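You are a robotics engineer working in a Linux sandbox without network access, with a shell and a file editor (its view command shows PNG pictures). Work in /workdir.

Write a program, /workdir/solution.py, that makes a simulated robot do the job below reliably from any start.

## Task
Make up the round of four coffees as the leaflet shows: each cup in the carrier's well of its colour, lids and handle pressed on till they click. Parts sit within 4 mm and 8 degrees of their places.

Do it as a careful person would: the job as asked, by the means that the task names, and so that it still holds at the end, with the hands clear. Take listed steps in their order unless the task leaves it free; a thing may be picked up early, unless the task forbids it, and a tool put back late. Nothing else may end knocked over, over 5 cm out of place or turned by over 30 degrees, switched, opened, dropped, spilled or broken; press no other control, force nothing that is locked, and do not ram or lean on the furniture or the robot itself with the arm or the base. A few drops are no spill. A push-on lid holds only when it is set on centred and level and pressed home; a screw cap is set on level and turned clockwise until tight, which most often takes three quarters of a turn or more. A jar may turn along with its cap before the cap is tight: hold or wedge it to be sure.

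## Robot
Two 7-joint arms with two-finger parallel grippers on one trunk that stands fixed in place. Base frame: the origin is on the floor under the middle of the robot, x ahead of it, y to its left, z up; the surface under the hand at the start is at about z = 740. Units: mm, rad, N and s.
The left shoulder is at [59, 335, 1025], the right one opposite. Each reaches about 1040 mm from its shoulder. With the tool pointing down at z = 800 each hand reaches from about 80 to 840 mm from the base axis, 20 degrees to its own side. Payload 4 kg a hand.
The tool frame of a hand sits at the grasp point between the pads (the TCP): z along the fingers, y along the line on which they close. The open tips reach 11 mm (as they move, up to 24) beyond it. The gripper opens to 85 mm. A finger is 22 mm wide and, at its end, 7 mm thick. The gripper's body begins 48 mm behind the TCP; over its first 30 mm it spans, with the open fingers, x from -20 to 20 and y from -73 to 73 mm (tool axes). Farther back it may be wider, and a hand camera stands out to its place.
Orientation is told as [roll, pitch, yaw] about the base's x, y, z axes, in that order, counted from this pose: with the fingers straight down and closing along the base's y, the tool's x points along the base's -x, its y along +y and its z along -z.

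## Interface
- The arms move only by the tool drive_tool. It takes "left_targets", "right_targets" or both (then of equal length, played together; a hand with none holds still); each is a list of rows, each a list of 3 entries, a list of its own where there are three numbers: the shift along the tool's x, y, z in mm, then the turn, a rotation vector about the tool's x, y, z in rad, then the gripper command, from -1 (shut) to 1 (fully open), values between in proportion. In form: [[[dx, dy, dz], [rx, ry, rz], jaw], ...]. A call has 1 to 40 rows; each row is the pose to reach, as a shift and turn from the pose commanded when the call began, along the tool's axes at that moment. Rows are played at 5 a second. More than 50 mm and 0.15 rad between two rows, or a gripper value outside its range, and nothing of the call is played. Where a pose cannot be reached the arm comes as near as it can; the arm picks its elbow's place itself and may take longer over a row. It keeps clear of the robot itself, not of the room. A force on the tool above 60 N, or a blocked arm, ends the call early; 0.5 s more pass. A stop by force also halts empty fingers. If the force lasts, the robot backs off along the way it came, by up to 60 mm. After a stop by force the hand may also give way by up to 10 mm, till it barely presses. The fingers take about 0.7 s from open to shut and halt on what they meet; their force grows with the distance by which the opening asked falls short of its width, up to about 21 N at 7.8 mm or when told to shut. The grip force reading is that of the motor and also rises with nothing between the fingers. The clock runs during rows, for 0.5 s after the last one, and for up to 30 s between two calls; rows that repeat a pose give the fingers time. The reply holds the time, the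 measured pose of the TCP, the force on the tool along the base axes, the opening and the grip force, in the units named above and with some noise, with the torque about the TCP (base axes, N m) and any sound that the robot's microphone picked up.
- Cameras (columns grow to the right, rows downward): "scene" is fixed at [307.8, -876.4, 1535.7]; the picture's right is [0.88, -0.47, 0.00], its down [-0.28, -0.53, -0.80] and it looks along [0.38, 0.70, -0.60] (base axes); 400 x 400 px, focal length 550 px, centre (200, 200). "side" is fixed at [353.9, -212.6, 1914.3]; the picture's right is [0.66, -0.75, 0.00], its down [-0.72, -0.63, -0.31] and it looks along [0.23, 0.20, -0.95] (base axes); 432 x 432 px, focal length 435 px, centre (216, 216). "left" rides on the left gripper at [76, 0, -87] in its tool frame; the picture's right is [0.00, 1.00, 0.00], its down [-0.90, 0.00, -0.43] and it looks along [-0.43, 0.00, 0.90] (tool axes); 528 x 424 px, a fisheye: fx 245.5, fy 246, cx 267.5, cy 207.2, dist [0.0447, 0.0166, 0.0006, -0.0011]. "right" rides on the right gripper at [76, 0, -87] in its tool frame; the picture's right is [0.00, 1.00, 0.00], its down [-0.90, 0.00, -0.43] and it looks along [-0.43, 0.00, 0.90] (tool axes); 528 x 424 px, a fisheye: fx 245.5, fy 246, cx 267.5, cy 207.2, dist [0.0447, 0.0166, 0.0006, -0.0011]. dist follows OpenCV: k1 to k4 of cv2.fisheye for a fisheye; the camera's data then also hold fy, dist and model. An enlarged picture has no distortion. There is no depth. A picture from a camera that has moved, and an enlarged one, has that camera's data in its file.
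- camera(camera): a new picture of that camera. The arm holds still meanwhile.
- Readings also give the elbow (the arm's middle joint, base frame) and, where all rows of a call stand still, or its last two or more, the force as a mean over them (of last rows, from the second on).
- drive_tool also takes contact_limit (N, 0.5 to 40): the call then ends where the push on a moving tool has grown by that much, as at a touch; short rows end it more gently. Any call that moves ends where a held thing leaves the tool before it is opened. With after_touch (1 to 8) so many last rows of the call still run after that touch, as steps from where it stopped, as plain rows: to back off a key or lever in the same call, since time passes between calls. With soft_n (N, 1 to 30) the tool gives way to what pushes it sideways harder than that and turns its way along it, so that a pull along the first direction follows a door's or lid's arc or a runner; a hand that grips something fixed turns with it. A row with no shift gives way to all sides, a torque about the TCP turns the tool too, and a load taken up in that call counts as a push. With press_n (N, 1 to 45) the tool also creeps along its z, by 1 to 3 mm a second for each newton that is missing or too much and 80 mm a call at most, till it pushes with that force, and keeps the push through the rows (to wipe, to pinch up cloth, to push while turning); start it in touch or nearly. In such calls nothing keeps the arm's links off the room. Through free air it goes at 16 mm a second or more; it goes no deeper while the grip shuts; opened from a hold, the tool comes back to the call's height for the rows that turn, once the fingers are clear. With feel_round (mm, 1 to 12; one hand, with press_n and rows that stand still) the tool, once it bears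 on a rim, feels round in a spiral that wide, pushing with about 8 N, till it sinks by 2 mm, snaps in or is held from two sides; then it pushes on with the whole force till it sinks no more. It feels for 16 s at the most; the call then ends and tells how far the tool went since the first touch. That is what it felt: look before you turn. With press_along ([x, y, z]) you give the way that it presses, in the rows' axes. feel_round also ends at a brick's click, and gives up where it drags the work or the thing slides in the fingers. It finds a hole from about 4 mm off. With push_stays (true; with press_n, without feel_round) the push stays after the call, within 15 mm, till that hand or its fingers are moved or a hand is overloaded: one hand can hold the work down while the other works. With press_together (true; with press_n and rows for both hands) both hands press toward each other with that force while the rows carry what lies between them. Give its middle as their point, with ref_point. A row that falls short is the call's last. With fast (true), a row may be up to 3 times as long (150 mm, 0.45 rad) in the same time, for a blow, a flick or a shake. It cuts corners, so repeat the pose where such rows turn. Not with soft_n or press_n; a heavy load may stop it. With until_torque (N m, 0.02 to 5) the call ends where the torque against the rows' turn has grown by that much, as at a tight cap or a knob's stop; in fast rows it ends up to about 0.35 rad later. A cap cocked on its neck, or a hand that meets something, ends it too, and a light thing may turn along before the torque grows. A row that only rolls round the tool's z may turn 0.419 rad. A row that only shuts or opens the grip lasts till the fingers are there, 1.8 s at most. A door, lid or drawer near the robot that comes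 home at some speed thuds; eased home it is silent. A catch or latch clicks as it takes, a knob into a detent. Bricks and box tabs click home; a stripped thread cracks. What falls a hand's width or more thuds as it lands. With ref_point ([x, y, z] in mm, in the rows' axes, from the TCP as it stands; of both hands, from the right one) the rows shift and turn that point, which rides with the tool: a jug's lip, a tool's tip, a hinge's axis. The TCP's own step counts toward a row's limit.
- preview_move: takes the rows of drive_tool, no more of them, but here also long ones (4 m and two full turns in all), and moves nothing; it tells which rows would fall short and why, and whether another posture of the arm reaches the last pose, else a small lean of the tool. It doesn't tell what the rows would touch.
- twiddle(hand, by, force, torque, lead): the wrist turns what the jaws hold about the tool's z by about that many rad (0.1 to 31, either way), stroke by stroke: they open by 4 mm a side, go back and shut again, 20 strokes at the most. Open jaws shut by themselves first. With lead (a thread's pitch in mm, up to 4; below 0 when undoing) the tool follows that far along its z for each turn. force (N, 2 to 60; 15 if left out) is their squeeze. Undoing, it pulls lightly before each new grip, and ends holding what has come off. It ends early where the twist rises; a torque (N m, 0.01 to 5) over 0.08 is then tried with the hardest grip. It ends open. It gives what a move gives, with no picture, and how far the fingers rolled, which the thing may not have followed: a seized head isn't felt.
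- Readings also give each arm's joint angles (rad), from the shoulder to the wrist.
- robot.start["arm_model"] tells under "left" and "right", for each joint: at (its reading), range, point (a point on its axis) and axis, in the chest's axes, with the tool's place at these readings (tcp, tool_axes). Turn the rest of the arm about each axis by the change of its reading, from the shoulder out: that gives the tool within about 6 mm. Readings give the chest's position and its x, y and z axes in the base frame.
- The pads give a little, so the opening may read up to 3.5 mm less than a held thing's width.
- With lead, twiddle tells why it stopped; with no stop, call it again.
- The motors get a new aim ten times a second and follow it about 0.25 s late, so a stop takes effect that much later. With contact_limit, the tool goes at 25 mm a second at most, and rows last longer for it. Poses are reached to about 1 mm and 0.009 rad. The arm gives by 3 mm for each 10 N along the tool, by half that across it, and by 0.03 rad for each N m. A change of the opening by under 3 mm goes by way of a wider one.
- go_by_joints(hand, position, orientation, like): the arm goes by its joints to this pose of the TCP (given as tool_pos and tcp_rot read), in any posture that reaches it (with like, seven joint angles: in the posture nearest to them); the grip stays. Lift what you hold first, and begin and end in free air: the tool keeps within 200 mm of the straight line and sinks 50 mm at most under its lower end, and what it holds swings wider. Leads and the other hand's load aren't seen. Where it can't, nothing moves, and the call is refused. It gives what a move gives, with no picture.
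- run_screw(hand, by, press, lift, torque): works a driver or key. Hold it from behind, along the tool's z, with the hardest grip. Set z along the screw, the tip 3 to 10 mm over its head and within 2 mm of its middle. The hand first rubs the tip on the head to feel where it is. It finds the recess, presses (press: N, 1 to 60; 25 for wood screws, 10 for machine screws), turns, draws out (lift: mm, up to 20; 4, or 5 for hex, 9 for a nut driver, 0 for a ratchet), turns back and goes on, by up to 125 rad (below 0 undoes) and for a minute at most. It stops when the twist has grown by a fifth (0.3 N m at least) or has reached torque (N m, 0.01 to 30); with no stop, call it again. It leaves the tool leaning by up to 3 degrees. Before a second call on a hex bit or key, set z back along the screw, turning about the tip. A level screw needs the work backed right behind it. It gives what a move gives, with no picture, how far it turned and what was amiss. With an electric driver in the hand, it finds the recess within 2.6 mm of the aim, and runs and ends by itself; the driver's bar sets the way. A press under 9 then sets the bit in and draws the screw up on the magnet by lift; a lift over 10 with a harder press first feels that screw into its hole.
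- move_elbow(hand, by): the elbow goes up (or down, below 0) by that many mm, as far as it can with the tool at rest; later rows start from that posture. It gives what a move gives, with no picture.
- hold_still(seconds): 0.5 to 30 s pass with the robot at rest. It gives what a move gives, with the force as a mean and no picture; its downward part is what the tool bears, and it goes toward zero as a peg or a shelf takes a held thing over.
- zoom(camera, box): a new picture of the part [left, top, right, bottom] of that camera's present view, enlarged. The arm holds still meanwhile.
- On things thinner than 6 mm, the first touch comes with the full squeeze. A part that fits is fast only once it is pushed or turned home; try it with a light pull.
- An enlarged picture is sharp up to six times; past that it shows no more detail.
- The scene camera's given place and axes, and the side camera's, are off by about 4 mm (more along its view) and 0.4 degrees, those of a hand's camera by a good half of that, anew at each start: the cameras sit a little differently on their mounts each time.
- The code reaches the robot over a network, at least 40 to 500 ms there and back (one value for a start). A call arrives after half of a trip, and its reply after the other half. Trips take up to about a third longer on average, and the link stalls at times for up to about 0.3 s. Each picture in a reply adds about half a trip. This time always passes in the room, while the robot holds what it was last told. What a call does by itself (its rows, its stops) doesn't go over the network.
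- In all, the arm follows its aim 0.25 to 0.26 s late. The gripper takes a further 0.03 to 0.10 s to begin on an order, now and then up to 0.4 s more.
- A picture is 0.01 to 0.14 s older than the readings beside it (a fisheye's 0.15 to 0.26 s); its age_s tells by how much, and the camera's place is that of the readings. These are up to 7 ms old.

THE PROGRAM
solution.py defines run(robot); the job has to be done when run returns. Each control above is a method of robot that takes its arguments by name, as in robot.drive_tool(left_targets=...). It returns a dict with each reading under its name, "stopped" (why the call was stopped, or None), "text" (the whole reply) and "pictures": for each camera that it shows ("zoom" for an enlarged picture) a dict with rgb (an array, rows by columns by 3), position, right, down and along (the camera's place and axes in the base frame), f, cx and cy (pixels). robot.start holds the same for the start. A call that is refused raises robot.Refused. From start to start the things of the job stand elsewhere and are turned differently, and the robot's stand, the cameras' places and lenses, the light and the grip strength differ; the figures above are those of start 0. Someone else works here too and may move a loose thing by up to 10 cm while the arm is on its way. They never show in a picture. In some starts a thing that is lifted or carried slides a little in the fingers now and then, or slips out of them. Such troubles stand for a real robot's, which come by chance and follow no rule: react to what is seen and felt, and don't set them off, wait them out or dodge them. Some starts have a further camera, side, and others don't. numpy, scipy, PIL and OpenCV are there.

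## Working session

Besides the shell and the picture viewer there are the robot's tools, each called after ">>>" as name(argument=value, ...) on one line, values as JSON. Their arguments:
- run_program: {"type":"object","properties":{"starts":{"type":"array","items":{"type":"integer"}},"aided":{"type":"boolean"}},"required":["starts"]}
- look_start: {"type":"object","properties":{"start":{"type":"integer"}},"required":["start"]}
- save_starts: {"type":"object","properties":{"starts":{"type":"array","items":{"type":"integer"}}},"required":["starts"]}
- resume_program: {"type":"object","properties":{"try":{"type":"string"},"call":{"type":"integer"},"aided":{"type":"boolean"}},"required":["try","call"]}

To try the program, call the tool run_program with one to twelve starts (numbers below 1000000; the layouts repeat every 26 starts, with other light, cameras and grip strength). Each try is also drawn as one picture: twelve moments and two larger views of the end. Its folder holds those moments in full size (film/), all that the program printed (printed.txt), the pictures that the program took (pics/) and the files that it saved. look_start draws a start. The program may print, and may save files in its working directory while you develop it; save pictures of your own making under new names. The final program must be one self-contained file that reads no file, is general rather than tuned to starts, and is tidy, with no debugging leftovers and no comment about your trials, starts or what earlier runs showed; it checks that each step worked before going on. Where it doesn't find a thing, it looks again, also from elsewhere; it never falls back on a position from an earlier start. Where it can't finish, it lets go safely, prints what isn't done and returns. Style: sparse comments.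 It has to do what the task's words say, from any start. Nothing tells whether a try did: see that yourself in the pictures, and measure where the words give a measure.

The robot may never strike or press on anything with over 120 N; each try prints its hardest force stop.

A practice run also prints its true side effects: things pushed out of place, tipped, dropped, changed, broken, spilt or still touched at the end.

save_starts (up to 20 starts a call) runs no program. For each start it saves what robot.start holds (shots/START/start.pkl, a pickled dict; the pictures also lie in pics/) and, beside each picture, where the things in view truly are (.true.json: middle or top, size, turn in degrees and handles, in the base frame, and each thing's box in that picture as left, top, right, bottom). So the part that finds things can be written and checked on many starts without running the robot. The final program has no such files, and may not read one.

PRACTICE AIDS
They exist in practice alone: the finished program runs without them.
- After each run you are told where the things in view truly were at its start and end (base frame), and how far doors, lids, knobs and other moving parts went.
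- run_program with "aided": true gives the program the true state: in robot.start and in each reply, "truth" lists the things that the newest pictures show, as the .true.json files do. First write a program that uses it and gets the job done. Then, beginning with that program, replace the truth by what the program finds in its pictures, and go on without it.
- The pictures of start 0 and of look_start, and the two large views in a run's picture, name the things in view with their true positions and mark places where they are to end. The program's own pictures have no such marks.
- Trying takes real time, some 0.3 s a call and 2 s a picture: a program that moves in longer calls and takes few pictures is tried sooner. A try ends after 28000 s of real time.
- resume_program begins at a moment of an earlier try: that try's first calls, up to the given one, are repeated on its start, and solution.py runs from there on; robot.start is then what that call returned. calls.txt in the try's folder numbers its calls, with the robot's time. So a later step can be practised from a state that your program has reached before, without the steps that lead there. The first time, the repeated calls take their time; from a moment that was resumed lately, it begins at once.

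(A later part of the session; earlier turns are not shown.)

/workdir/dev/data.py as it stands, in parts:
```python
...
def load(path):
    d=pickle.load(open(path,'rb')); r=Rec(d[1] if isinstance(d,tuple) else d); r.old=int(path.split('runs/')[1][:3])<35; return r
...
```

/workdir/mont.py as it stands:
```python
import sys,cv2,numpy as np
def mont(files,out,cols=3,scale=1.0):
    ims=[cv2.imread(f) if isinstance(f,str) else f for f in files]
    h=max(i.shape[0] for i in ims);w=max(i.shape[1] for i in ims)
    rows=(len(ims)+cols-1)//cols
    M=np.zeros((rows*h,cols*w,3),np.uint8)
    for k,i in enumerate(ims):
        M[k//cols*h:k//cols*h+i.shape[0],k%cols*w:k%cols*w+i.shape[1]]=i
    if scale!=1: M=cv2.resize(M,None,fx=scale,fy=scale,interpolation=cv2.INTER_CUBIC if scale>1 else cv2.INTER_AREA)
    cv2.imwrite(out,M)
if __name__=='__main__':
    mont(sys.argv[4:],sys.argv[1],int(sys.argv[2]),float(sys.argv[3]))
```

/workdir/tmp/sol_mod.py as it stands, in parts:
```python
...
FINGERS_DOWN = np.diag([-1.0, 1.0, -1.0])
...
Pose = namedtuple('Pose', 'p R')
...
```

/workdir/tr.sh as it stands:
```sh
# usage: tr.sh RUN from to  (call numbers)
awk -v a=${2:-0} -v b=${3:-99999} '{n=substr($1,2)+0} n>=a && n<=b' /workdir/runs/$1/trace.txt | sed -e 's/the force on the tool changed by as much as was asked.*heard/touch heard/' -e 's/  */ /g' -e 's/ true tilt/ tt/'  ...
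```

>>> run_program(starts=[113,105,112,114,116,117,118,119,120,121,128,129], aided=true)

```text
start 113: the program ran to its end; ended at 516 s after 393 calls; force stops 0; side effects: none; picture: runs/063_start113/film.png
truly, at the start (base frame, mm): cup carrier middle [597.0, -109.0, 755.0], turned -91.0 degrees; red espresso cup middle [480.0, 28.0, 767.0], turned 118.0 degrees; green espresso cup middle [555.0, 239.0, 785.0], turned -13.0 degrees; blue espresso cup middle [671.0, 60.0, 767.0], turned -37.0 degrees; yellow espresso cup middle [700.0, 311.0, 767.0], turned -144.0 degrees; espresso lid middle [661.0, -453.0, 748.0], turned 65.0 degrees; espresso lid middle [461.0, -457.0, 748.0], turned -24.0 degrees; espresso lid middle [744.0, -96.0, 748.0], turned 10.0 degrees; espresso lid middle [722.0, -297.0, 748.0], turned -55.0 degrees; carrier handle middle [600.0, -316.0, 748.0], turned -4.0 degrees
truly, at the end (base frame, mm): cup carrier middle [597.0, -109.0, 755.0], turned -91.0 degrees; red espresso cup middle [642.0, -64.0, 774.0], turned 117.0 degrees; green espresso cup middle [643.0, -155.0, 774.0], turned -2.0 degrees; blue espresso cup middle [551.0, -61.0, 774.0], turned -47.0 degrees; yellow espresso cup middle [550.0, -154.0, 774.0], turned 172.0 degrees; espresso lid middle [642.0, -64.0, 803.0], turned 99.0 degrees; espresso lid middle [550.0, -154.0, 803.0], turned 10.0 degrees; espresso lid middle [551.0, -61.0, 803.0], turned 21.0 degrees; espresso lid middle [643.0, -155.0, 803.0], turned -44.0 degrees; carrier handle middle [597.0, -109.0, 811.0], turned 89.0 degrees
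The round is made up.

start 105: the program ran to its end; ended at 497 s after 367 calls; force stops 0; side effects: none; picture: runs/063_start105/film.png
truly, at the start (base frame, mm): cup carrier middle [647.0, -42.0, 755.0], turned -70.0 degrees; red espresso cup middle [583.0, 150.0, 785.0], turned 171.0 degrees; green espresso cup middle [474.0, 59.0, 767.0], turned -165.0 degrees; blue espresso cup middle [481.0, 229.0, 767.0], turned -135.0 degrees; yellow espresso cup middle [600.0, 272.0, 785.0], turned -166.0 degrees; espresso lid middle [488.0, -341.0, 748.0], turned -77.0 degrees; espresso lid middle [735.0, -299.0, 748.0], turned -17.0 degrees; espresso lid middle [613.0, -252.0, 748.0], turned -139.0 degrees; espresso lid middle [869.0, -304.0, 748.0], turned 164.0 degrees; carrier handle middle [440.0, -136.0, 748.0], turned 38.0 degrees
truly, at the end (base frame, mm): cup carrier middle [647.0, -42.0, 755.0], turned -70.0 degrees; red espresso cup middle [673.0, 17.0, 774.0], turned 158.0 degrees; green espresso cup middle [705.0, -70.0, 774.0], turned -179.0 degrees; blue espresso cup middle [587.0, -16.0, 774.0], turned -157.0 degrees; yellow espresso cup middle [620.0, -101.0, 774.0], turned 162.0 degrees; espresso lid middle [673.0, 17.0, 803.0], turned -67.0 degrees; espresso lid middle [620.0, -101.0, 803.0], turned 3.0 degrees; espresso lid middle [587.0, -16.0, 803.0], turned -115.0 degrees; espresso lid middle [705.0, -70.0, 803.0], turned -173.0 degrees; carrier handle middle [647.0, -42.0, 811.0], turned 111.0 degrees
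The round is made up.

start 112: the program ran to its end; ended at 617 s after 393 calls; force stops 0; side effects: none; picture: runs/063_start112/film.png
truly, at the start (base frame, mm): cup carrier middle [634.0, -56.0, 755.0], turned -89.0 degrees; red espresso cup middle [480.0, -99.0, 767.0], turned 88.0 degrees; green espresso cup middle [478.0, 50.0, 767.0], turned -4.0 degrees; blue espresso cup middle [685.0, 105.0, 767.0], turned 133.0 degrees; yellow espresso cup middle [548.0, 208.0, 785.0], turned -52.0 degrees; espresso lid middle [748.0, 98.0, 748.0], turned -167.0 degrees; espresso lid middle [803.0, -338.0, 748.0], turned -154.0 degrees; espresso lid middle [686.0, -201.0, 748.0], turned -133.0 degrees; espresso lid middle [603.0, -347.0, 748.0], turned 165.0 degrees; carrier handle middle [528.0, -226.0, 748.0], turned -8.0 degrees
truly, at the end (base frame, mm): cup carrier middle [634.0, -56.0, 755.0], turned -89.0 degrees; red espresso cup middle [678.0, -8.0, 774.0], turned 77.0 degrees; green espresso cup middle [682.0, -102.0, 774.0], turned -28.0 degrees; blue espresso cup middle [587.0, -10.0, 774.0], turned 124.0 degrees; yellow espresso cup middle [589.0, -104.0, 774.0], turned -77.0 degrees; espresso lid middle [587.0, -10.0, 803.0], turned -178.0 degrees; espresso lid middle [589.0, -104.0, 803.0], turned -132.0 degrees; espresso lid middle [682.0, -102.0, 803.0], turned -122.0 degrees; espresso lid middle [678.0, -8.0, 803.0], turned -162.0 degrees; carrier handle middle [634.0, -56.0, 811.0], turned 91.0 degrees
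The round is made up.

start 114: the program ran to its end; ended at 499 s after 371 calls; force stops 0; side effects: none; picture: runs/063_start114/film.png
truly, at the start (base frame, mm): cup carrier middle [526.0, 40.0, 755.0], turned 98.0 degrees; red espresso cup middle [575.0, 185.0, 767.0], turned 88.0 degrees; green espresso cup middle [536.0, 404.0, 785.0], turned 177.0 degrees; blue espresso cup middle [450.0, 201.0, 767.0], turned 37.0 degrees; yellow espresso cup middle [628.0, 293.0, 785.0], turned 52.0 degrees; espresso lid middle [812.0, -294.0, 748.0], turned 3.0 degrees; espresso lid middle [671.0, -307.0, 748.0], turned -38.0 degrees; espresso lid middle [713.0, -14.0, 748.0], turned 71.0 degrees; espresso lid middle [671.0, -192.0, 748.0], turned 73.0 degrees; carrier handle middle [497.0, -155.0, 748.0], turned -5.0 degrees
truly, at the end (base frame, mm): cup carrier middle [525.0, 40.0, 755.0], turned 98.0 degrees; red espresso cup middle [485.0, -13.0, 774.0], turned 53.0 degrees; green espresso cup middle [472.0, 80.0, 774.0], turned 130.0 degrees; blue espresso cup middle [576.0, 1.0, 774.0], turned 23.0 degrees; yellow espresso cup middle [563.0, 91.0, 774.0], turned 29.0 degrees; espresso lid middle [576.0, 1.0, 803.0], turned 31.0 degrees; espresso lid middle [485.0, -13.0, 803.0], turned -3.0 degrees; espresso lid middle [472.0, 80.0, 803.0], turned 93.0 degrees; espresso lid middle [563.0, 91.0, 803.0], turned 95.0 degrees; carrier handle middle [525.0, 40.0, 811.0], turned 98.0 degrees; ring burr middle [525.0, -775.0, 751.0], turned -90.0 degrees
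The round is made up.

start 116: the program ran to its end; ended at 621 s after 379 calls; force stops 0; side effects: none; picture: runs/063_start116/film.png
truly, at the start (base frame, mm): cup carrier middle [414.0, -53.0, 755.0], turned -152.0 degrees; red espresso cup middle [666.0, 302.0, 785.0], turned 174.0 degrees; green espresso cup middle [764.0, 288.0, 767.0], turned -135.0 degrees; blue espresso cup middle [676.0, 221.0, 785.0], turned 122.0 degrees; yellow espresso cup middle [456.0, 149.0, 767.0], turned 98.0 degrees; espresso lid middle [652.0, -3.0, 748.0], turned -53.0 degrees; espresso lid middle [888.0, -313.0, 748.0], turned -74.0 degrees; espresso lid middle [533.0, -301.0, 748.0], turned 173.0 degrees; espresso lid middle [653.0, -404.0, 748.0], turned 93.0 degrees; carrier handle middle [662.0, -278.0, 748.0], turned 12.0 degrees
truly, at the end (base frame, mm): cup carrier middle [414.0, -53.0, 755.0], turned -152.0 degrees; red espresso cup middle [475.0, -73.0, 774.0], turned 118.0 degrees; green espresso cup middle [394.0, -115.0, 774.0], turned 169.0 degrees; blue espresso cup middle [435.0, 10.0, 774.0], turned 87.0 degrees; yellow espresso cup middle [352.0, -32.0, 774.0], turned 77.0 degrees; espresso lid middle [352.0, -32.0, 803.0], turned -42.0 degrees; espresso lid middle [435.0, 10.0, 803.0], turned 5.0 degrees; espresso lid middle [394.0, -115.0, 803.0], turned -154.0 degrees; espresso lid middle [475.0, -73.0, 803.0], turned 127.0 degrees; carrier handle middle [414.0, -53.0, 811.0], turned 28.0 degrees
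The round is made up.

start 117: the program ran to its end; ended at 389 s after 247 calls; force stops 0; side effects: spilled 35 ml or g; round cup red is still touched; something was spilt; picture: runs/063_start117/film.png
truly, at the start (base frame, mm): cup carrier middle [696.0, -132.0, 755.0], turned -94.0 degrees; red espresso cup middle [561.0, 315.0, 767.0], turned 39.0 degrees; green espresso cup middle [475.0, 96.0, 767.0], turned 24.0 degrees; blue espresso cup middle [659.0, 243.0, 785.0], turned -6.0 degrees; yellow espresso cup middle [599.0, 90.0, 785.0], turned 98.0 degrees; espresso lid middle [624.0, -324.0, 748.0], turned -3.0 degrees; espresso lid middle [539.0, -108.0, 748.0], turned -177.0 degrees; espresso lid middle [750.0, -311.0, 748.0], turned 35.0 degrees; espresso lid middle [736.0, -483.0, 748.0], turned -163.0 degrees; carrier handle middle [412.0, -199.0, 748.0], turned 28.0 degrees
truly, at the end (base frame, mm): cup carrier middle [689.0, -129.0, 755.0], turned -90.0 degrees; red espresso cup middle [557.0, 314.0, 769.0], turned 45.0 degrees; green espresso cup middle [475.0, 96.0, 767.0], turned 24.0 degrees; blue espresso cup middle [659.0, 243.0, 785.0], turned -6.0 degrees; yellow espresso cup middle [585.0, 53.0, 762.0], turned 168.0 degrees; espresso lid middle [624.0, -324.0, 748.0], turned -3.0 degrees; espresso lid middle [539.0, -108.0, 748.0], turned -177.0 degrees; espresso lid middle [750.0, -311.0, 748.0], turned 35.0 degrees; espresso lid middle [736.0, -483.0, 748.0], turned -163.0 degrees; carrier handle middle [412.0, -199.0, 748.0], turned 28.0 degrees
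Trying again: the red cup did not go into its place.
Trying again: the red cup did not go into its place.
Trying again: the red cup did not go into its place.
Trying again: the red cup could not be put back.
Trying again: the red cup did not go into its place.
Trying again: the red cup did not go into its place.
Trying again: the red cup could not be put back.
Trying again: the red cup did not go into its place.
Trying again: the red cup did not go into its place.
Giving up: the red cup could not be put back.
Trying again: the red cup could not be put back.
Trying again: the red cup could not be put back.
Trying again: the red cup could not be put back.
Trying again: the red cup could not be put back.
Trying again: the red cup could not be put back.
Trying again: the red cup could not be put back.
Trying again: the red cup could not be put back.
Trying again: the red cup could not be put back.
Trying again: the red cup could not be put back.
Not done: the red cup is not in its well; the green cup is not in its well; the blue cup is not in its well; the yellow cup is not in its well; the red cup has no lid pressed on; the green cup has no lid pressed on; the blue cup has no lid pressed on; the yellow cup has no lid pressed on; the handle is not pressed home.

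start 118: the program ran to its end; ended at 590 s after 438 calls; force stops 0; side effects: none; picture: runs/063_start118/film.png
truly, at the start (base frame, mm): cup carrier middle [446.0, -59.0, 755.0], turned -105.0 degrees; red espresso cup middle [573.0, 124.0, 785.0], turned 51.0 degrees; green espresso cup middle [719.0, -47.0, 767.0], turned 141.0 degrees; blue espresso cup middle [754.0, 259.0, 767.0], turned -157.0 degrees; yellow espresso cup middle [533.0, 318.0, 767.0], turned 78.0 degrees; espresso lid middle [603.0, -108.0, 748.0], turned -34.0 degrees; espresso lid middle [680.0, -318.0, 748.0], turned 97.0 degrees; espresso lid middle [865.0, -392.0, 748.0], turned 96.0 degrees; espresso lid middle [574.0, -490.0, 748.0], turned -28.0 degrees; carrier handle middle [444.0, -280.0, 748.0], turned 9.0 degrees
truly, at the end (base frame, mm): cup carrier middle [445.0, -59.0, 755.0], turned -105.0 degrees; red espresso cup middle [501.0, -25.0, 774.0], turned 34.0 degrees; green espresso cup middle [478.0, -115.0, 774.0], turned 120.0 degrees; blue espresso cup middle [413.0, -1.0, 774.0], turned 159.0 degrees; yellow espresso cup middle [388.0, -91.0, 774.0], turned 31.0 degrees; espresso lid middle [413.0, -1.0, 803.0], turned -13.0 degrees; espresso lid middle [501.0, -25.0, 803.0], turned 131.0 degrees; espresso lid middle [388.0, -91.0, 803.0], turned 56.0 degrees; espresso lid middle [478.0, -115.0, 803.0], turned 21.0 degrees; carrier handle middle [445.0, -59.0, 811.0], turned 75.0 degrees
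Trying again: the lid slipped out.
The round is made up.

start 119: the program ran to its end; ended at 626 s after 383 calls; force stops 0; side effects: none; picture: runs/063_start119/film.png
truly, at the start (base frame, mm): cup carrier middle [637.0, -31.0, 755.0], turned 5.0 degrees; red espresso cup middle [750.0, 309.0, 767.0], turned 87.0 degrees; green espresso cup middle [534.0, 248.0, 785.0], turned -112.0 degrees; blue espresso cup middle [488.0, -136.0, 783.0], turned 146.0 degrees; yellow espresso cup middle [760.0, 202.0, 767.0], turned 52.0 degrees; espresso lid middle [749.0, -459.0, 748.0], turned 108.0 degrees; espresso lid middle [655.0, -322.0, 748.0], turned -82.0 degrees; espresso lid middle [483.0, -114.0, 748.0], turned -99.0 degrees; espresso lid middle [596.0, -412.0, 748.0], turned -116.0 degrees; carrier handle middle [446.0, -257.0, 748.0], turned -22.0 degrees
truly, at the end (base frame, mm): cup carrier middle [637.0, -32.0, 755.0], turned 4.0 degrees; red espresso cup middle [587.0, 10.0, 774.0], turned 52.0 degrees; green espresso cup middle [679.0, 17.0, 774.0], turned -124.0 degrees; blue espresso cup middle [595.0, -81.0, 774.0], turned 156.0 degrees; yellow espresso cup middle [688.0, -74.0, 774.0], turned 18.0 degrees; espresso lid middle [595.0, -81.0, 803.0], turned 146.0 degrees; espresso lid middle [587.0, 10.0, 803.0], turned -48.0 degrees; espresso lid middle [679.0, 17.0, 803.0], turned -77.0 degrees; espresso lid middle [688.0, -74.0, 803.0], turned -81.0 degrees; carrier handle middle [637.0, -32.0, 811.0], turned 5.0 degrees
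The round is made up.

start 120: the program ran to its end; ended at 535 s after 389 calls; force stops 0; side effects: none; picture: runs/063_start120/film.png
truly, at the start (base frame, mm): cup carrier middle [632.0, 2.0, 755.0], turned 2.0 degrees; red espresso cup middle [468.0, 133.0, 767.0], turned 168.0 degrees; green espresso cup middle [768.0, 195.0, 767.0], turned 92.0 degrees; blue espresso cup middle [571.0, 292.0, 785.0], turned 139.0 degrees; yellow espresso cup middle [457.0, 261.0, 767.0], turned 17.0 degrees; espresso lid middle [460.0, -80.0, 748.0], turned -22.0 degrees; espresso lid middle [640.0, -362.0, 748.0], turned -175.0 degrees; espresso lid middle [756.0, -315.0, 748.0], turned 114.0 degrees; espresso lid middle [530.0, -368.0, 748.0], turned 106.0 degrees; carrier handle middle [651.0, -173.0, 748.0], turned 19.0 degrees
truly, at the end (base frame, mm): cup carrier middle [632.0, 2.0, 755.0], turned 2.0 degrees; red espresso cup middle [585.0, 46.0, 774.0], turned 159.0 degrees; green espresso cup middle [676.0, 50.0, 774.0], turned 80.0 degrees; blue espresso cup middle [588.0, -47.0, 774.0], turned 106.0 degrees; yellow espresso cup middle [680.0, -43.0, 774.0], turned -18.0 degrees; espresso lid middle [676.0, 50.0, 803.0], turned 1.0 degrees; espresso lid middle [588.0, -47.0, 803.0], turned -141.0 degrees; espresso lid middle [585.0, 46.0, 803.0], turned 147.0 degrees; espresso lid middle [680.0, -43.0, 803.0], turned 139.0 degrees; carrier handle middle [632.0, 2.0, 811.0], turned 3.0 degrees; ring burr middle [525.0, -825.0, 751.0], turned -90.0 degrees
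The round is made up.

start 121: the program ran to its end; ended at 655 s after 457 calls; force stops 0; side effects: none; picture: runs/063_start121/film.png
truly, at the start (base frame, mm): cup carrier middle [486.0, 56.0, 755.0], turned 109.0 degrees; red espresso cup middle [744.0, 174.0, 767.0], turned 171.0 degrees; green espresso cup middle [533.0, 415.0, 785.0], turned 12.0 degrees; blue espresso cup middle [640.0, 208.0, 769.0], turned -11.0 degrees; yellow espresso cup middle [596.0, 309.0, 785.0], turned 171.0 degrees; espresso lid middle [697.0, 191.0, 748.0], turned -15.0 degrees; espresso lid middle [824.0, -222.0, 748.0], turned 106.0 degrees; espresso lid middle [720.0, 97.0, 748.0], turned -99.0 degrees; espresso lid middle [713.0, 2.0, 748.0], turned -145.0 degrees; carrier handle middle [582.0, -140.0, 748.0], turned -36.0 degrees
truly, at the end (base frame, mm): cup carrier middle [487.0, 56.0, 755.0], turned 109.0 degrees; red espresso cup middle [458.0, -1.0, 774.0], turned 148.0 degrees; green espresso cup middle [427.0, 86.0, 774.0], turned -34.0 degrees; blue espresso cup middle [546.0, 28.0, 774.0], turned -34.0 degrees; yellow espresso cup middle [516.0, 116.0, 774.0], turned 141.0 degrees; espresso lid middle [427.0, 86.0, 803.0], turned -38.0 degrees; espresso lid middle [516.0, 116.0, 803.0], turned 137.0 degrees; espresso lid middle [458.0, -1.0, 803.0], turned -114.0 degrees; espresso lid middle [546.0, 28.0, 803.0], turned -145.0 degrees; carrier handle middle [487.0, 56.0, 811.0], turned 109.0 degrees; ring burr middle [525.0, -775.0, 751.0], turned -90.0 degrees
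Trying again: the left hand met something on its way down.
Trying again: the left hand met something on its way down.
Trying again: the handle has moved.
The round is made up.

start 128: the program ran to its end; ended at 661 s after 423 calls; force stops 0; side effects: none; picture: runs/063_start128/film.png
truly, at the start (base frame, mm): cup carrier middle [630.0, -19.0, 757.0], turned 78.0 degrees; red espresso cup middle [446.0, -68.0, 767.0], turned 171.0 degrees; green espresso cup middle [617.0, 217.0, 785.0], turned -120.0 degrees; blue espresso cup middle [705.0, 218.0, 785.0], turned -177.0 degrees; yellow espresso cup middle [459.0, 38.0, 767.0], turned -141.0 degrees; espresso lid middle [718.0, -219.0, 748.0], turned 120.0 degrees; espresso lid middle [674.0, -459.0, 748.0], turned 160.0 degrees; espresso lid middle [438.0, -195.0, 748.0], turned -104.0 degrees; espresso lid middle [690.0, -315.0, 748.0], turned -6.0 degrees; carrier handle middle [553.0, -262.0, 748.0], turned -13.0 degrees
truly, at the end (base frame, mm): cup carrier middle [629.0, -18.0, 757.0], turned 79.0 degrees; red espresso cup middle [574.0, -56.0, 775.0], turned 158.0 degrees; green espresso cup middle [594.0, 34.0, 776.0], turned -149.0 degrees; blue espresso cup middle [664.0, -72.0, 775.0], turned 162.0 degrees; yellow espresso cup middle [682.0, 18.0, 777.0], turned -120.0 degrees; espresso lid middle [574.0, -56.0, 803.0], turned 129.0 degrees; espresso lid middle [594.0, 34.0, 805.0], turned -155.0 degrees; espresso lid middle [682.0, 17.0, 805.0], turned -82.0 degrees; espresso lid middle [664.0, -73.0, 803.0], turned 18.0 degrees; carrier handle middle [629.0, -20.0, 812.0], turned 80.0 degrees
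The round is made up.

start 129: the program ran to its end; ended at 556 s after 364 calls; force stops 0; side effects: none; picture: runs/063_start129/film.png
truly, at the start (base frame, mm): cup carrier middle [683.0, 79.0, 755.0], turned -87.0 degrees; red espresso cup middle [651.0, 240.0, 785.0], turned -13.0 degrees; green espresso cup middle [625.0, 370.0, 785.0], turned -166.0 degrees; blue espresso cup middle [510.0, 138.0, 767.0], turned -162.0 degrees; yellow espresso cup middle [535.0, 316.0, 767.0], turned -163.0 degrees; espresso lid middle [685.0, -102.0, 748.0], turned 104.0 degrees; espresso lid middle [697.0, -188.0, 748.0], turned -77.0 degrees; espresso lid middle [795.0, -157.0, 748.0], turned 83.0 degrees; espresso lid middle [825.0, -298.0, 748.0], turned -54.0 degrees; carrier handle middle [531.0, -170.0, 748.0], turned 24.0 degrees
truly, at the end (base frame, mm): cup carrier middle [683.0, 79.0, 755.0], turned -87.0 degrees; red espresso cup middle [728.0, 127.0, 774.0], turned -24.0 degrees; green espresso cup middle [732.0, 36.0, 774.0], turned 146.0 degrees; blue espresso cup middle [636.0, 123.0, 774.0], turned -164.0 degrees; yellow espresso cup middle [640.0, 31.0, 774.0], turned 175.0 degrees; espresso lid middle [728.0, 127.0, 803.0], turned 70.0 degrees; espresso lid middle [732.0, 36.0, 803.0], turned -101.0 degrees; espresso lid middle [640.0, 31.0, 803.0], turned 105.0 degrees; espresso lid middle [636.0, 123.0, 803.0], turned -20.0 degrees; carrier handle middle [683.0, 79.0, 811.0], turned 93.0 degrees; ring burr middle [575.0, -775.0, 751.0], turned -90.0 degrees
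The round is made up.
```

```bash
cd /workdir && W=190 sh tr.sh 063_start117 0 135 | grep -v "measure False" | head -150
```

```text
[3 8s] at left (470 540 1080) yaw (-157) tilt (0) j (-0.3 0.4 0.3 1.3 -0.1 1.5 0.2)
[6 14s] at right (565 -285 1027) yaw (-174) tilt (14) j (0.4 0.3 0.4 1.6 -0.2 1.0 0.2)
[8 16s] pic 0 right
[10 18s] at right (661 -35 1027) yaw (-153) tilt (14) j (0.6 0.7 0.3 0.9 -0.2 1.3 0.1)
[12 19s] pic 1 right
[14 23s] at right (470 -540 1080) yaw (157) tilt (0) j (-0.1 0.4 0.6 1.3 -0.2 1.5 0.3)
[16 26s] at left (516 232 1027) yaw (167) tilt (14) j (0.2 0.2 0.0 1.7 -0.0 1.0 0.0)
[18 27s] pic 2 left
[18 27s] measure True sup 0.91/690 carrier (699.1 -133.7 755.5) tilt 0.0 yaw -94.2 ERR (3.1 -1.7 0.5)!! tt 0 yaw -94.0
[18 27s] find carrier True (699.1 -133.7 740.0)
[18 27s] find leaflet True (825.0 -80.0 740.0)
[18 27s] measure True sup 0.62/147 red cup (563.6 317.8 767.0) tilt 0.0 ERR (2.6 2.8 0.0)!! tt 0 yaw 39.0
[18 27s] find red cup True (563.6 317.8 794.0)
[18 27s] measure True sup 0.67/130 green cup (477.9 95.2 767.0) tilt 0.0 ERR (2.9 -0.8 0.0)!! tt 0 yaw 24.0
[18 27s] find green cup True (477.9 95.2 794.0)
[18 27s] measure True sup 0.64/115 blue cup (666.8 242.5 767.0) tilt 0.0 ERR (7.8 -0.5 -18.0)!! tt 0 yaw -6.0
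[18 27s] find blue cup True (666.8 242.5 794.0)
[18 27s] measure True sup 0.68/129 yellow cup (602.3 88.2 784.0) tilt 0.0 ERR (3.3 -1.8 -1.0)!! tt 0 yaw 98.0
[18 27s] find yellow cup True (602.3 88.2 811.0)
[18 27s] measure True sup 0.80/100 lid (541.6 -109.4 747.8) tilt 0.0 ERR (2.6 -1.4 -0.2)!! tt 0 yaw -177.0
[18 27s] find lid True (541.6 -109.4 747.8)
[18 27s] measure True sup 0.83/90 lid (753.9 -314.3 747.8) tilt 0.0 ERR (3.9 -3.3 -0.2)!! tt 0 yaw 35.0
[18 27s] find lid True (753.9 -314.3 747.8)
[18 27s] measure True sup 1.00/71 lid (627.0 -325.9 747.8) tilt 0.0 ERR (3.0 -1.9 -0.2)!! tt 0 yaw -3.0
[18 27s] find lid True (627.0 -325.9 747.8)
[18 27s] measure True sup 0.81/100 lid (738.8 -487.3 747.8) tilt 0.0 ERR (2.8 -4.3 -0.2)!! tt 0 yaw -163.0
[18 27s] find lid True (738.8 -487.3 747.8)
[18 27s] measure True sup 0.86/153 handle (415.0 -198.7 748.0) tilt 90.0 ERR (3.0 0.3 0.0)!! tt 90 yaw 28.0
[18 27s] find handle True (387.0 -145.1 748.0)
[20 36s] at left (665 -63 937) yaw (101) tilt (14) j (0.4 1.0 -0.3 0.6 0.0 1.4 0.8)
[22 37s] pic 3 left
[22 37s] measure True sup 0.95/727 carrier (696.3 -135.2 755.5) tilt 0.0 yaw -94.1 ERR (0.3 -3.2 0.5)!! tt 0 yaw -94.0
[24 40s] at left (643 -96 861) yaw (144) tilt (20) j (0.6 0.9 -0.0 1.1 0.0 0.8 0.0)
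[26 42s] pic 4 left
[26 42s] measure True sup 0.92/697 carrier (697.8 -134.3 755.5) tilt 0.0 yaw -94.1 ERR (1.8 -2.3 0.5)!! tt 0 yaw -94.0
[28 45s] at left (610 -114 862) yaw (-159) tilt (9) j (0.8 1.1 0.3 0.6 -0.1 1.3 -1.0)
[30 46s] pic 5 left
[30 46s] measure True sup 0.96/670 carrier (698.7 -131.1 755.5) tilt 0.0 yaw -94.1 ERR (2.7 0.9 0.5)!! tt 0 yaw -94.0
[30 46s] tuned sup 0.92 left (-0.5 2.5 0.4) (-0.0017 -0.0003 0.0075) table (740.0) carrier (695.7 -132.4 755.5) tilt 0.0 yaw -94.5 ERR (-0.3 -0.4 0.5) tt 0 yaw -94.0
[32 52s] at left (470 540 1080) yaw (-157) tilt (0) j (-0.2 0.4 0.4 1.3 -0.2 1.5 0.2)
[34 56s] at right (681 -113 943) yaw (126) tilt (6) j (0.6 1.0 0.6 0.7 -0.4 1.5 -1.1)
[36 57s] pic 6 right
[36 57s] measure True sup 0.75/727 carrier (695.8 -134.9 755.5) tilt 0.0 yaw -94.2 ERR (-0.2 -2.9 0.5)!! tt 0 yaw -94.0
[38 61s] at right (630 -139 861) yaw (-177) tilt (20) j (0.6 0.7 0.3 1.6 -0.2 0.5 -0.1)
[40 63s] pic 7 right
[40 63s] measure True sup 0.47/695 carrier (697.3 -133.2 755.5) tilt 0.0 yaw -94.4 ERR (1.3 -1.2 0.5) tt 0 yaw -94.0
[42 68s] at right (703 -156 866) yaw (-76) tilt (0) j (0.2 1.0 -0.2 0.8 0.2 1.4 1.5)
[44 69s] pic 8 right
[44 69s] measure True sup 0.56/678 carrier (696.2 -129.2 755.5) tilt 0.0 yaw -94.0 ERR (0.2 2.8 0.5)!! tt 0 yaw -94.0
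[44 69s] tuned sup 0.92 right (-1.0 1.1 3.4) (-0.0007 -0.0025 -0.0011) table (740.0) carrier (695.8 -132.2 755.5) tilt 0.0 yaw -94.2 ERR (-0.2 -0.2 0.5) tt 0 yaw -94.0
[44 69s] == serve red cup cpu 12
[46 75s] at right (567 321 850) yaw (-135) tilt (26) j (1.0 1.2 0.1 0.6 -0.0 0.9 -0.1)
[48 76s] pic 9 right
[48 76s] measure True sup 0.76/113 red cup (561.2 314.9 767.0) tilt 0.0 ERR (0.2 -0.1 -0.0) tt 0 yaw 39.0
[48 76s] measure True sup 0.75/142 blue cup (659.1 241.2 784.0) tilt 0.0 ERR (0.1 -1.8 -1.0) tt 0 yaw -6.0
[52 83s] pic 10 right
[52 83s] measure True sup 0.69/83 red cup (560.5 315.4 767.0) tilt 0.0 ERR (-0.5 0.4 -0.0) tt 0 yaw 39.0
[57 88s] jaw 0 -> 50.5 grip 41.0 (564.1 319.3 782.6) F (-0.5 0.6 1.1)
[60 93s] pic 11 right
[60 93s] hold sup 0.56/35 (4.5 -0.1 -15.6) open 49.7 red cup (561.5 317.8 864.6) tilt 0.6 ERR (1.5 -0.2 31.6) tt 3 yaw 45.0
[62 101s] at right (693 -80 871) yaw (169) tilt (26) j (0.7 0.8 0.5 1.3 -0.1 0.7 -0.6)
[64 103s] pic 12 right
[64 103s] hold sup 0.42/0 (4.5 -0.1 -15.6) open 49.7 red cup (691.7 -79.7 858.9) tilt 0.2 ERR (1.7 -0.7 30.9) tt 2 yaw -11.0
[64 103s] measure True sup 0.97/406 carrier (696.1 -132.0 755.5) tilt 0.0 yaw -94.1 ERR (0.1 0.0 0.5) tt 0 yaw -94.0
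[64 103s] measure True sup 0.81/89 lid (750.3 -311.2 747.8) tilt 0.0 ERR (0.3 -0.2 -0.2) tt 0 yaw 35.0
[64 103s] measure True sup 0.78/88 lid (624.5 -323.3 747.8) tilt 0.0 ERR (0.5 0.7 -0.2) tt 0 yaw -3.0
[66 108s] at right (748 -90 871) yaw (169) tilt (26) j (0.6 0.9 0.4 1.1 -0.1 0.8 -0.6)
[70 113s] pic 13 right
[70 113s] hold sup 0.67/0 (4.5 -0.1 -15.6) open 49.7 red cup (746.0 -90.2 807.2) tilt 0.2 ERR (1.0 -1.2 31.2) tt 3 yaw -11.0
[70 113s] stayed True
[76 121s]  row 3 (right hand): touch  (748.8 -88.8 815.3) F (-0.6 0.7 0.6) open 49.7
[77 122s] SETBACK the red cup did not go into its place
[79 126s] == serve red cup cpu 24
[81 127s] at right (694 -80 871) yaw (169) tilt (26) j (0.7 0.8 0.5 1.3 -0.1 0.7 -0.6)
[83 129s] pic 14 right
[83 129s] hold sup 0.51/0 (4.5 -0.1 -15.6) open 49.7 red cup (691.7 -79.5 860.2) tilt 0.3 ERR (1.7 0.5 30.2) tt 1 yaw -11.0
[83 129s] measure True sup 0.96/406 carrier (695.9 -132.2 755.5) tilt 0.0 yaw -94.1 ERR (-0.1 -0.2 0.5) tt 0 yaw -94.0
[83 129s] measure True sup 0.81/90 lid (750.2 -311.8 747.8) tilt 0.0 ERR (0.2 -0.8 -0.2) tt 0 yaw 35.0
[83 129s] measure True sup 0.77/88 lid (624.2 -323.9 747.8) tilt 0.0 ERR (0.2 0.1 -0.2) tt 0 yaw -3.0
[85 134s] at right (747 -91 871) yaw (169) tilt (26) j (0.6 0.9 0.4 1.1 -0.1 0.8 -0.6)
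[89 139s] pic 15 right
[89 139s] hold sup 0.64/0 (4.5 -0.1 -15.6) open 49.7 red cup (745.2 -89.9 807.4) tilt 0.2 ERR (1.2 0.1 30.4) tt 1 yaw -11.0
[89 139s] stayed True
[95 148s]  row 2 (right hand): touch  (747.3 -90.1 815.5) F (-0.1 -0.1 1.5) open 49.7
[96 149s] SETBACK the red cup did not go into its place
[98 152s] == serve red cup cpu 32
[100 154s] at right (693 -80 871) yaw (169) tilt (26) j (0.7 0.8 0.5 1.3 -0.1 0.7 -0.6)
[102 155s] pic 16 right
[102 155s] hold sup 0.54/0 (4.5 -0.1 -15.6) open 49.7 red cup (689.2 -80.3 860.1) tilt 0.5 ERR (2.2 0.7 30.1)!! tt 1 yaw -11.0
[102 155s] measure True sup 0.97/409 carrier (693.4 -133.8 755.5) tilt 0.0 yaw -94.0 ERR (0.4 0.2 0.5) tt 0 yaw -94.0
[102 155s] measure True sup 0.82/90 lid (750.1 -311.6 747.8) tilt 0.0 ERR (0.1 -0.6 -0.2) tt 0 yaw 35.0
[102 155s] measure True sup 0.78/88 lid (624.1 -323.7 747.8) tilt 0.0 ERR (0.1 0.3 -0.2) tt 0 yaw -3.0
[104 160s] at right (745 -92 871) yaw (169) tilt (26) j (0.6 0.9 0.4 1.1 -0.1 0.8 -0.6)
[108 165s] pic 17 right
[108 165s] hold sup 0.57/0 (4.5 -0.1 -15.6) open 49.7 red cup (740.8 -92.1 806.9) tilt 0.1 ERR (1.8 -0.1 29.9) tt 0 yaw -11.0
[108 165s] stayed True
[114 174s]  row 3 (right hand): touch  (744.9 -92.3 815.5) F (-0.1 -0.2 2.3) open 49.7
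[115 175s] SETBACK the red cup did not go into its place
[117 179s] == put_back right cpu 38
[119 183s] at right (563 317 871) yaw (-135) tilt (26) j (1.0 1.1 0.1 0.6 0.0 1.0 -0.1)
[120 187s]  row 16 (right hand): touch  (563.1 318.7 807.1) F (0.5 0.8 0.5) open 49.1
[120 187s] SETBACK the red cup could not be put back
[122 191s] == serve red cup cpu 38
[124 195s] at right (691 -82 871) yaw (169) tilt (26) j (0.7 0.8 0.4 1.3 -0.0 0.7 -0.7)
[126 196s] pic 18 right
[126 196s] hold sup 0.18/0 (4.5 -0.1 -15.6) open 49.1 red cup (686.8 -82.1 861.3) tilt 0.5 ERR (1.8 -1.1 28.3)!! tt 3 yaw -11.0
[126 196s] measure True sup 0.96/406 carrier (692.0 -134.4 755.5) tilt 0.0 yaw -93.8 ERR (-0.0 -0.4 0.5) tt 0 yaw -94.0
[126 196s] measure True sup 0.81/91 lid (750.0 -311.4 747.8) tilt 0.0 ERR (0.0 -0.4 -0.2) tt 0 yaw 35.0
[126 196s] measure True sup 0.80/89 lid (624.1 -323.4 747.8) tilt 0.0 ERR (0.1 0.6 -0.2) tt 0 yaw -3.0
[128 200s] at right (743 -93 871) yaw (169) tilt (26) j (0.6 0.9 0.4 1.1 -0.1 0.8 -0.6)
[132 205s] pic 19 right
[132 205s] hold sup 0.11/0 (4.5 -0.1 -15.6) open 49.1 red cup (740.1 -91.9 808.5) tilt 0.3 ERR (2.1 -1.9 27.5)!! tt 3 yaw -11.0
[132 205s] stayed True
```

View /workdir/runs/063_start117/film.png

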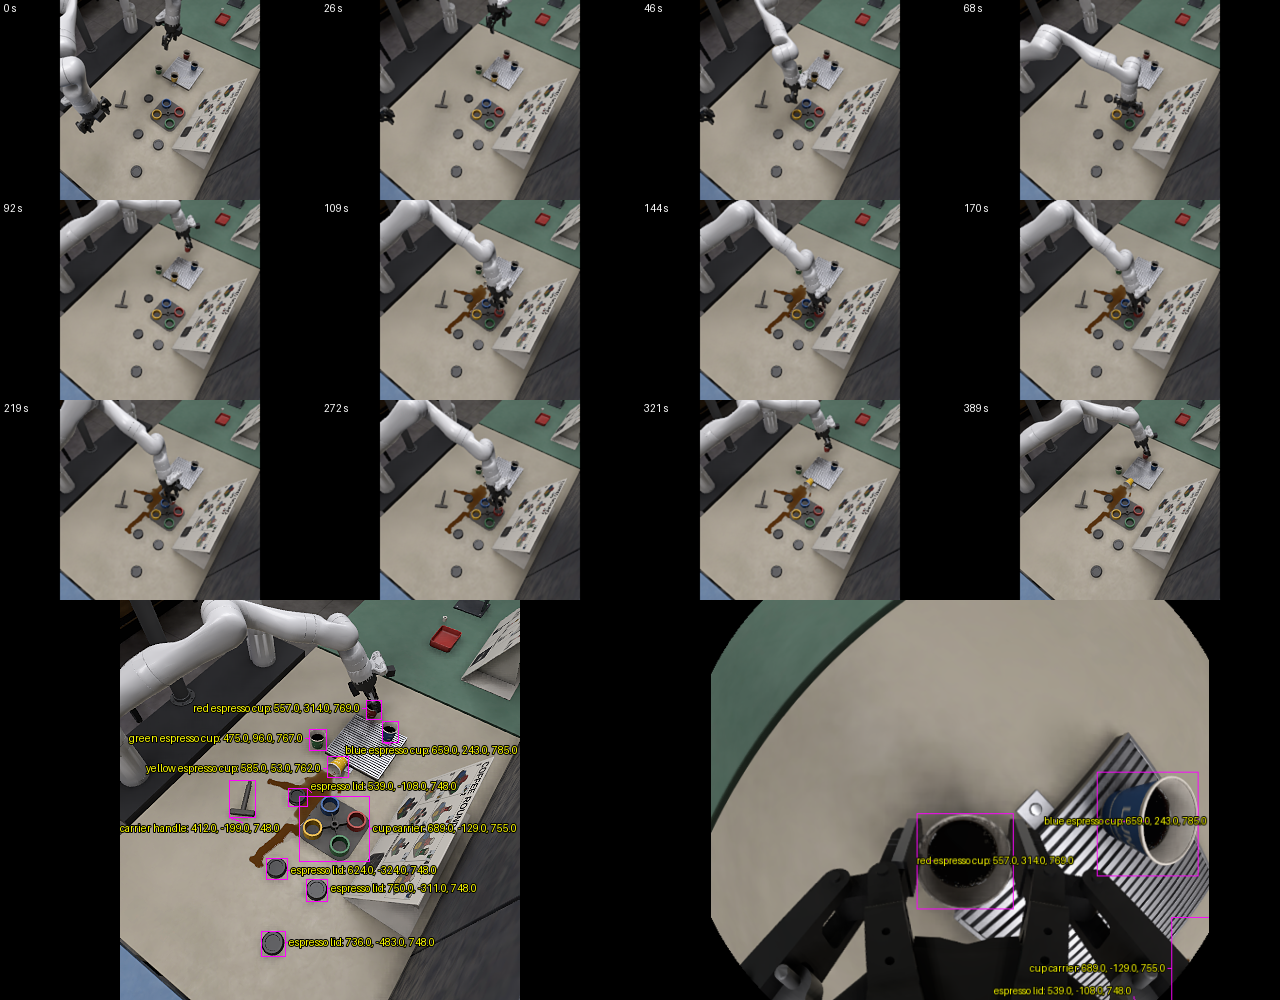

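```bash
cd /workdir && export PYTHONPATH=dev:tmp:$PYTHONPATH OMP_NUM_THREADS=1 OPENBLAS_NUM_THREADS=1; K=2 C='(170,130,370,370)' python3 tmp/v.py 063_start117:10,11,12,13 063_start118:10,11,12,13; cat > tmp/s1.py <<'E'
# true change of every held thing's place in the fingers, over all recorded runs
from data import *
key={2:'red espresso cup',3:'green espresso cup',4:'blue espresso cup',5:'yellow espresso cup',10:'carrier handle'}
n={}
for f in sorted(glob.glob('/workdir/runs/0[3-9][0-9]_*/log.pkl')):
    if int(f[14:17])<35: continue
    r=load(f); first=None; prev=None
    for i,l in enumerate(r.log):
        me,ld,hd=l['arms'][l['cam']]
        if ld is None: prev=None; continue
        st=l['state']; c=l['cam']; R=Rotation.from_euler('xyz',st[c+'_tcp_rot']).as_matrix()@FINGERS_DOWN; p=np.array(st[c+'_tool_pos'])
        if prev!=ld: first=Pose(*hd); last=0; kind='cup' if ld<6 else 'lid' if ld<10 else 'handle'; n[kind]=n.get(kind,0)+1
        prev=ld
        t=[o for o in l['truth'] or [] if o['name']==key.get(ld,'espresso lid')]
        if not t: continue
        exp=p+R@(first.p+first.R[:,2]*(-27 if ld<6 else 0 if ld<10 else 60.5))
        o=min(t,key=lambda o:np.linalg.norm(o['centre']-exp)); d=o['centre']-exp
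        if abs(np.linalg.norm(d)-last)>3.5 and np.linalg.norm(d)>3.5: print(f[14:-8],i,kind,'moved',d.round(0),'tilt',o['tilt'],'open',st[c+'_opening'],'z',o['centre'][2])
        last=np.linalg.norm(d)
print(n)
E
python3 tmp/s1.py; grep -h -B3 -A0 "SETBACK.*slipped" runs/0[4-6]*/trace.txt | grep -v "^--" | cut -c1-60,130-230 | tail -50
```

```text
036_start2 29 lid moved [1. 0. 6.] tilt 1 open 56.5 z 822.0
[328 446s]       measure True sup 0.76/116 handle (489.3 -30
[334 452s]   jaw 0 -> 15.9 grip 21.7 (484.0 -322.1 767.6) F 
[337 457s]   pic 59 right
[337 457s]   SETBACK the handle slipped out
[204 272s]       measure True sup 0.97/105 lid (812.0 -294.2
[209 277s]   jaw 0 -> 56.5 grip 21.7 (810.5 -295.5 763.1) F 
[210 282s]     drive_tool stopped: stopped in row 14 (right asured one heard: None (810.5 -296.2 856.6) F (-0.1 1.1 -0.4) open 0.1
[210 282s]   SETBACK the lid slipped out
[344 476s]       measure True sup 0.78/116 handle (415.3 -16
[347 480s]   jaw 0 -> 16.0 grip 29.5 (414.2 -187.7 768.4) F 
[348 483s]     drive_tool stopped: stopped in row 11 (right asured one heard: None (415.5 -185.8 836.5) F (0.5 0.0 0.3) open 0.0
[348 483s]   SETBACK the handle slipped out
[54 89s]       measure True sup 0.56/116 red cup (650.4 240.
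[59 96s]   jaw 0 -> 51.6 grip 27.3 (651.1 239.5 798.3) F (-0
[60 100s]     drive_tool stopped: stopped in row 12 (left haured one heard: None (652.0 239.1 873.5) F (-0.2 -0.7 0.2) open 0.0
[60 100s]   SETBACK the red cup slipped out
[154 224s]       measure True sup 0.61/123 blue cup (509.3 1
[160 231s]   jaw 0 -> 50.1 grip 26.9 (509.1 138.4 780.2) F (
[161 235s]     drive_tool stopped: stopped in row 14 (left hsured one heard: None (508.1 139.0 868.8) F (0.4 -1.3 0.4) open 0.2
[161 235s]   SETBACK the blue cup slipped out
[341 449s]       measure True sup 0.77/116 handle (441.7 -28
[345 453s]   jaw 0 -> 16.1 grip 31.1 (437.6 -300.0 768.4) F 
[346 456s]     drive_tool stopped: stopped in row 11 (right asured one heard: None (438.1 -299.6 834.4) F (0.0 -0.4 0.5) open 0.0
[346 456s]   SETBACK the handle slipped out
[221 305s]   pic 43 right
[221 305s]       hold sup 0.96/72 (-3.7 -0.3 16.8) open 57.3 96.0
[223 309s]     drive_tool stopped: stopped in row 15 (right asured one heard: None (582.3 -151.3 858.8) F (-0.1 1.4 0.6) open 0.2
[223 309s]   SETBACK the lid slipped outTraceback (most recent call last):
  File "/workdir/tmp/s1.py", line 7, in <module>
    r=load(f); first=None; prev=None
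  File "/workdir/dev/data.py", line 22, in load
    d=pickle.load(open(path,'rb')); r=Rec(d[1] if isinstance(d,tuple) else d); r.old=int(path.split('runs/')[1][:3])<35; return r
                                      ~~~^^^^^^^^^^^^^^^^^^^^^^^^^^^^^^^^^^^^
  File "/workdir/dev/data.py", line 14, in __init__
    s.log=log; s.link=types.SimpleNamespace(readings=dict(log[0]['state'],arm_model=AM))
                                                          ~~~^^^
IndexError: list index out of range
```

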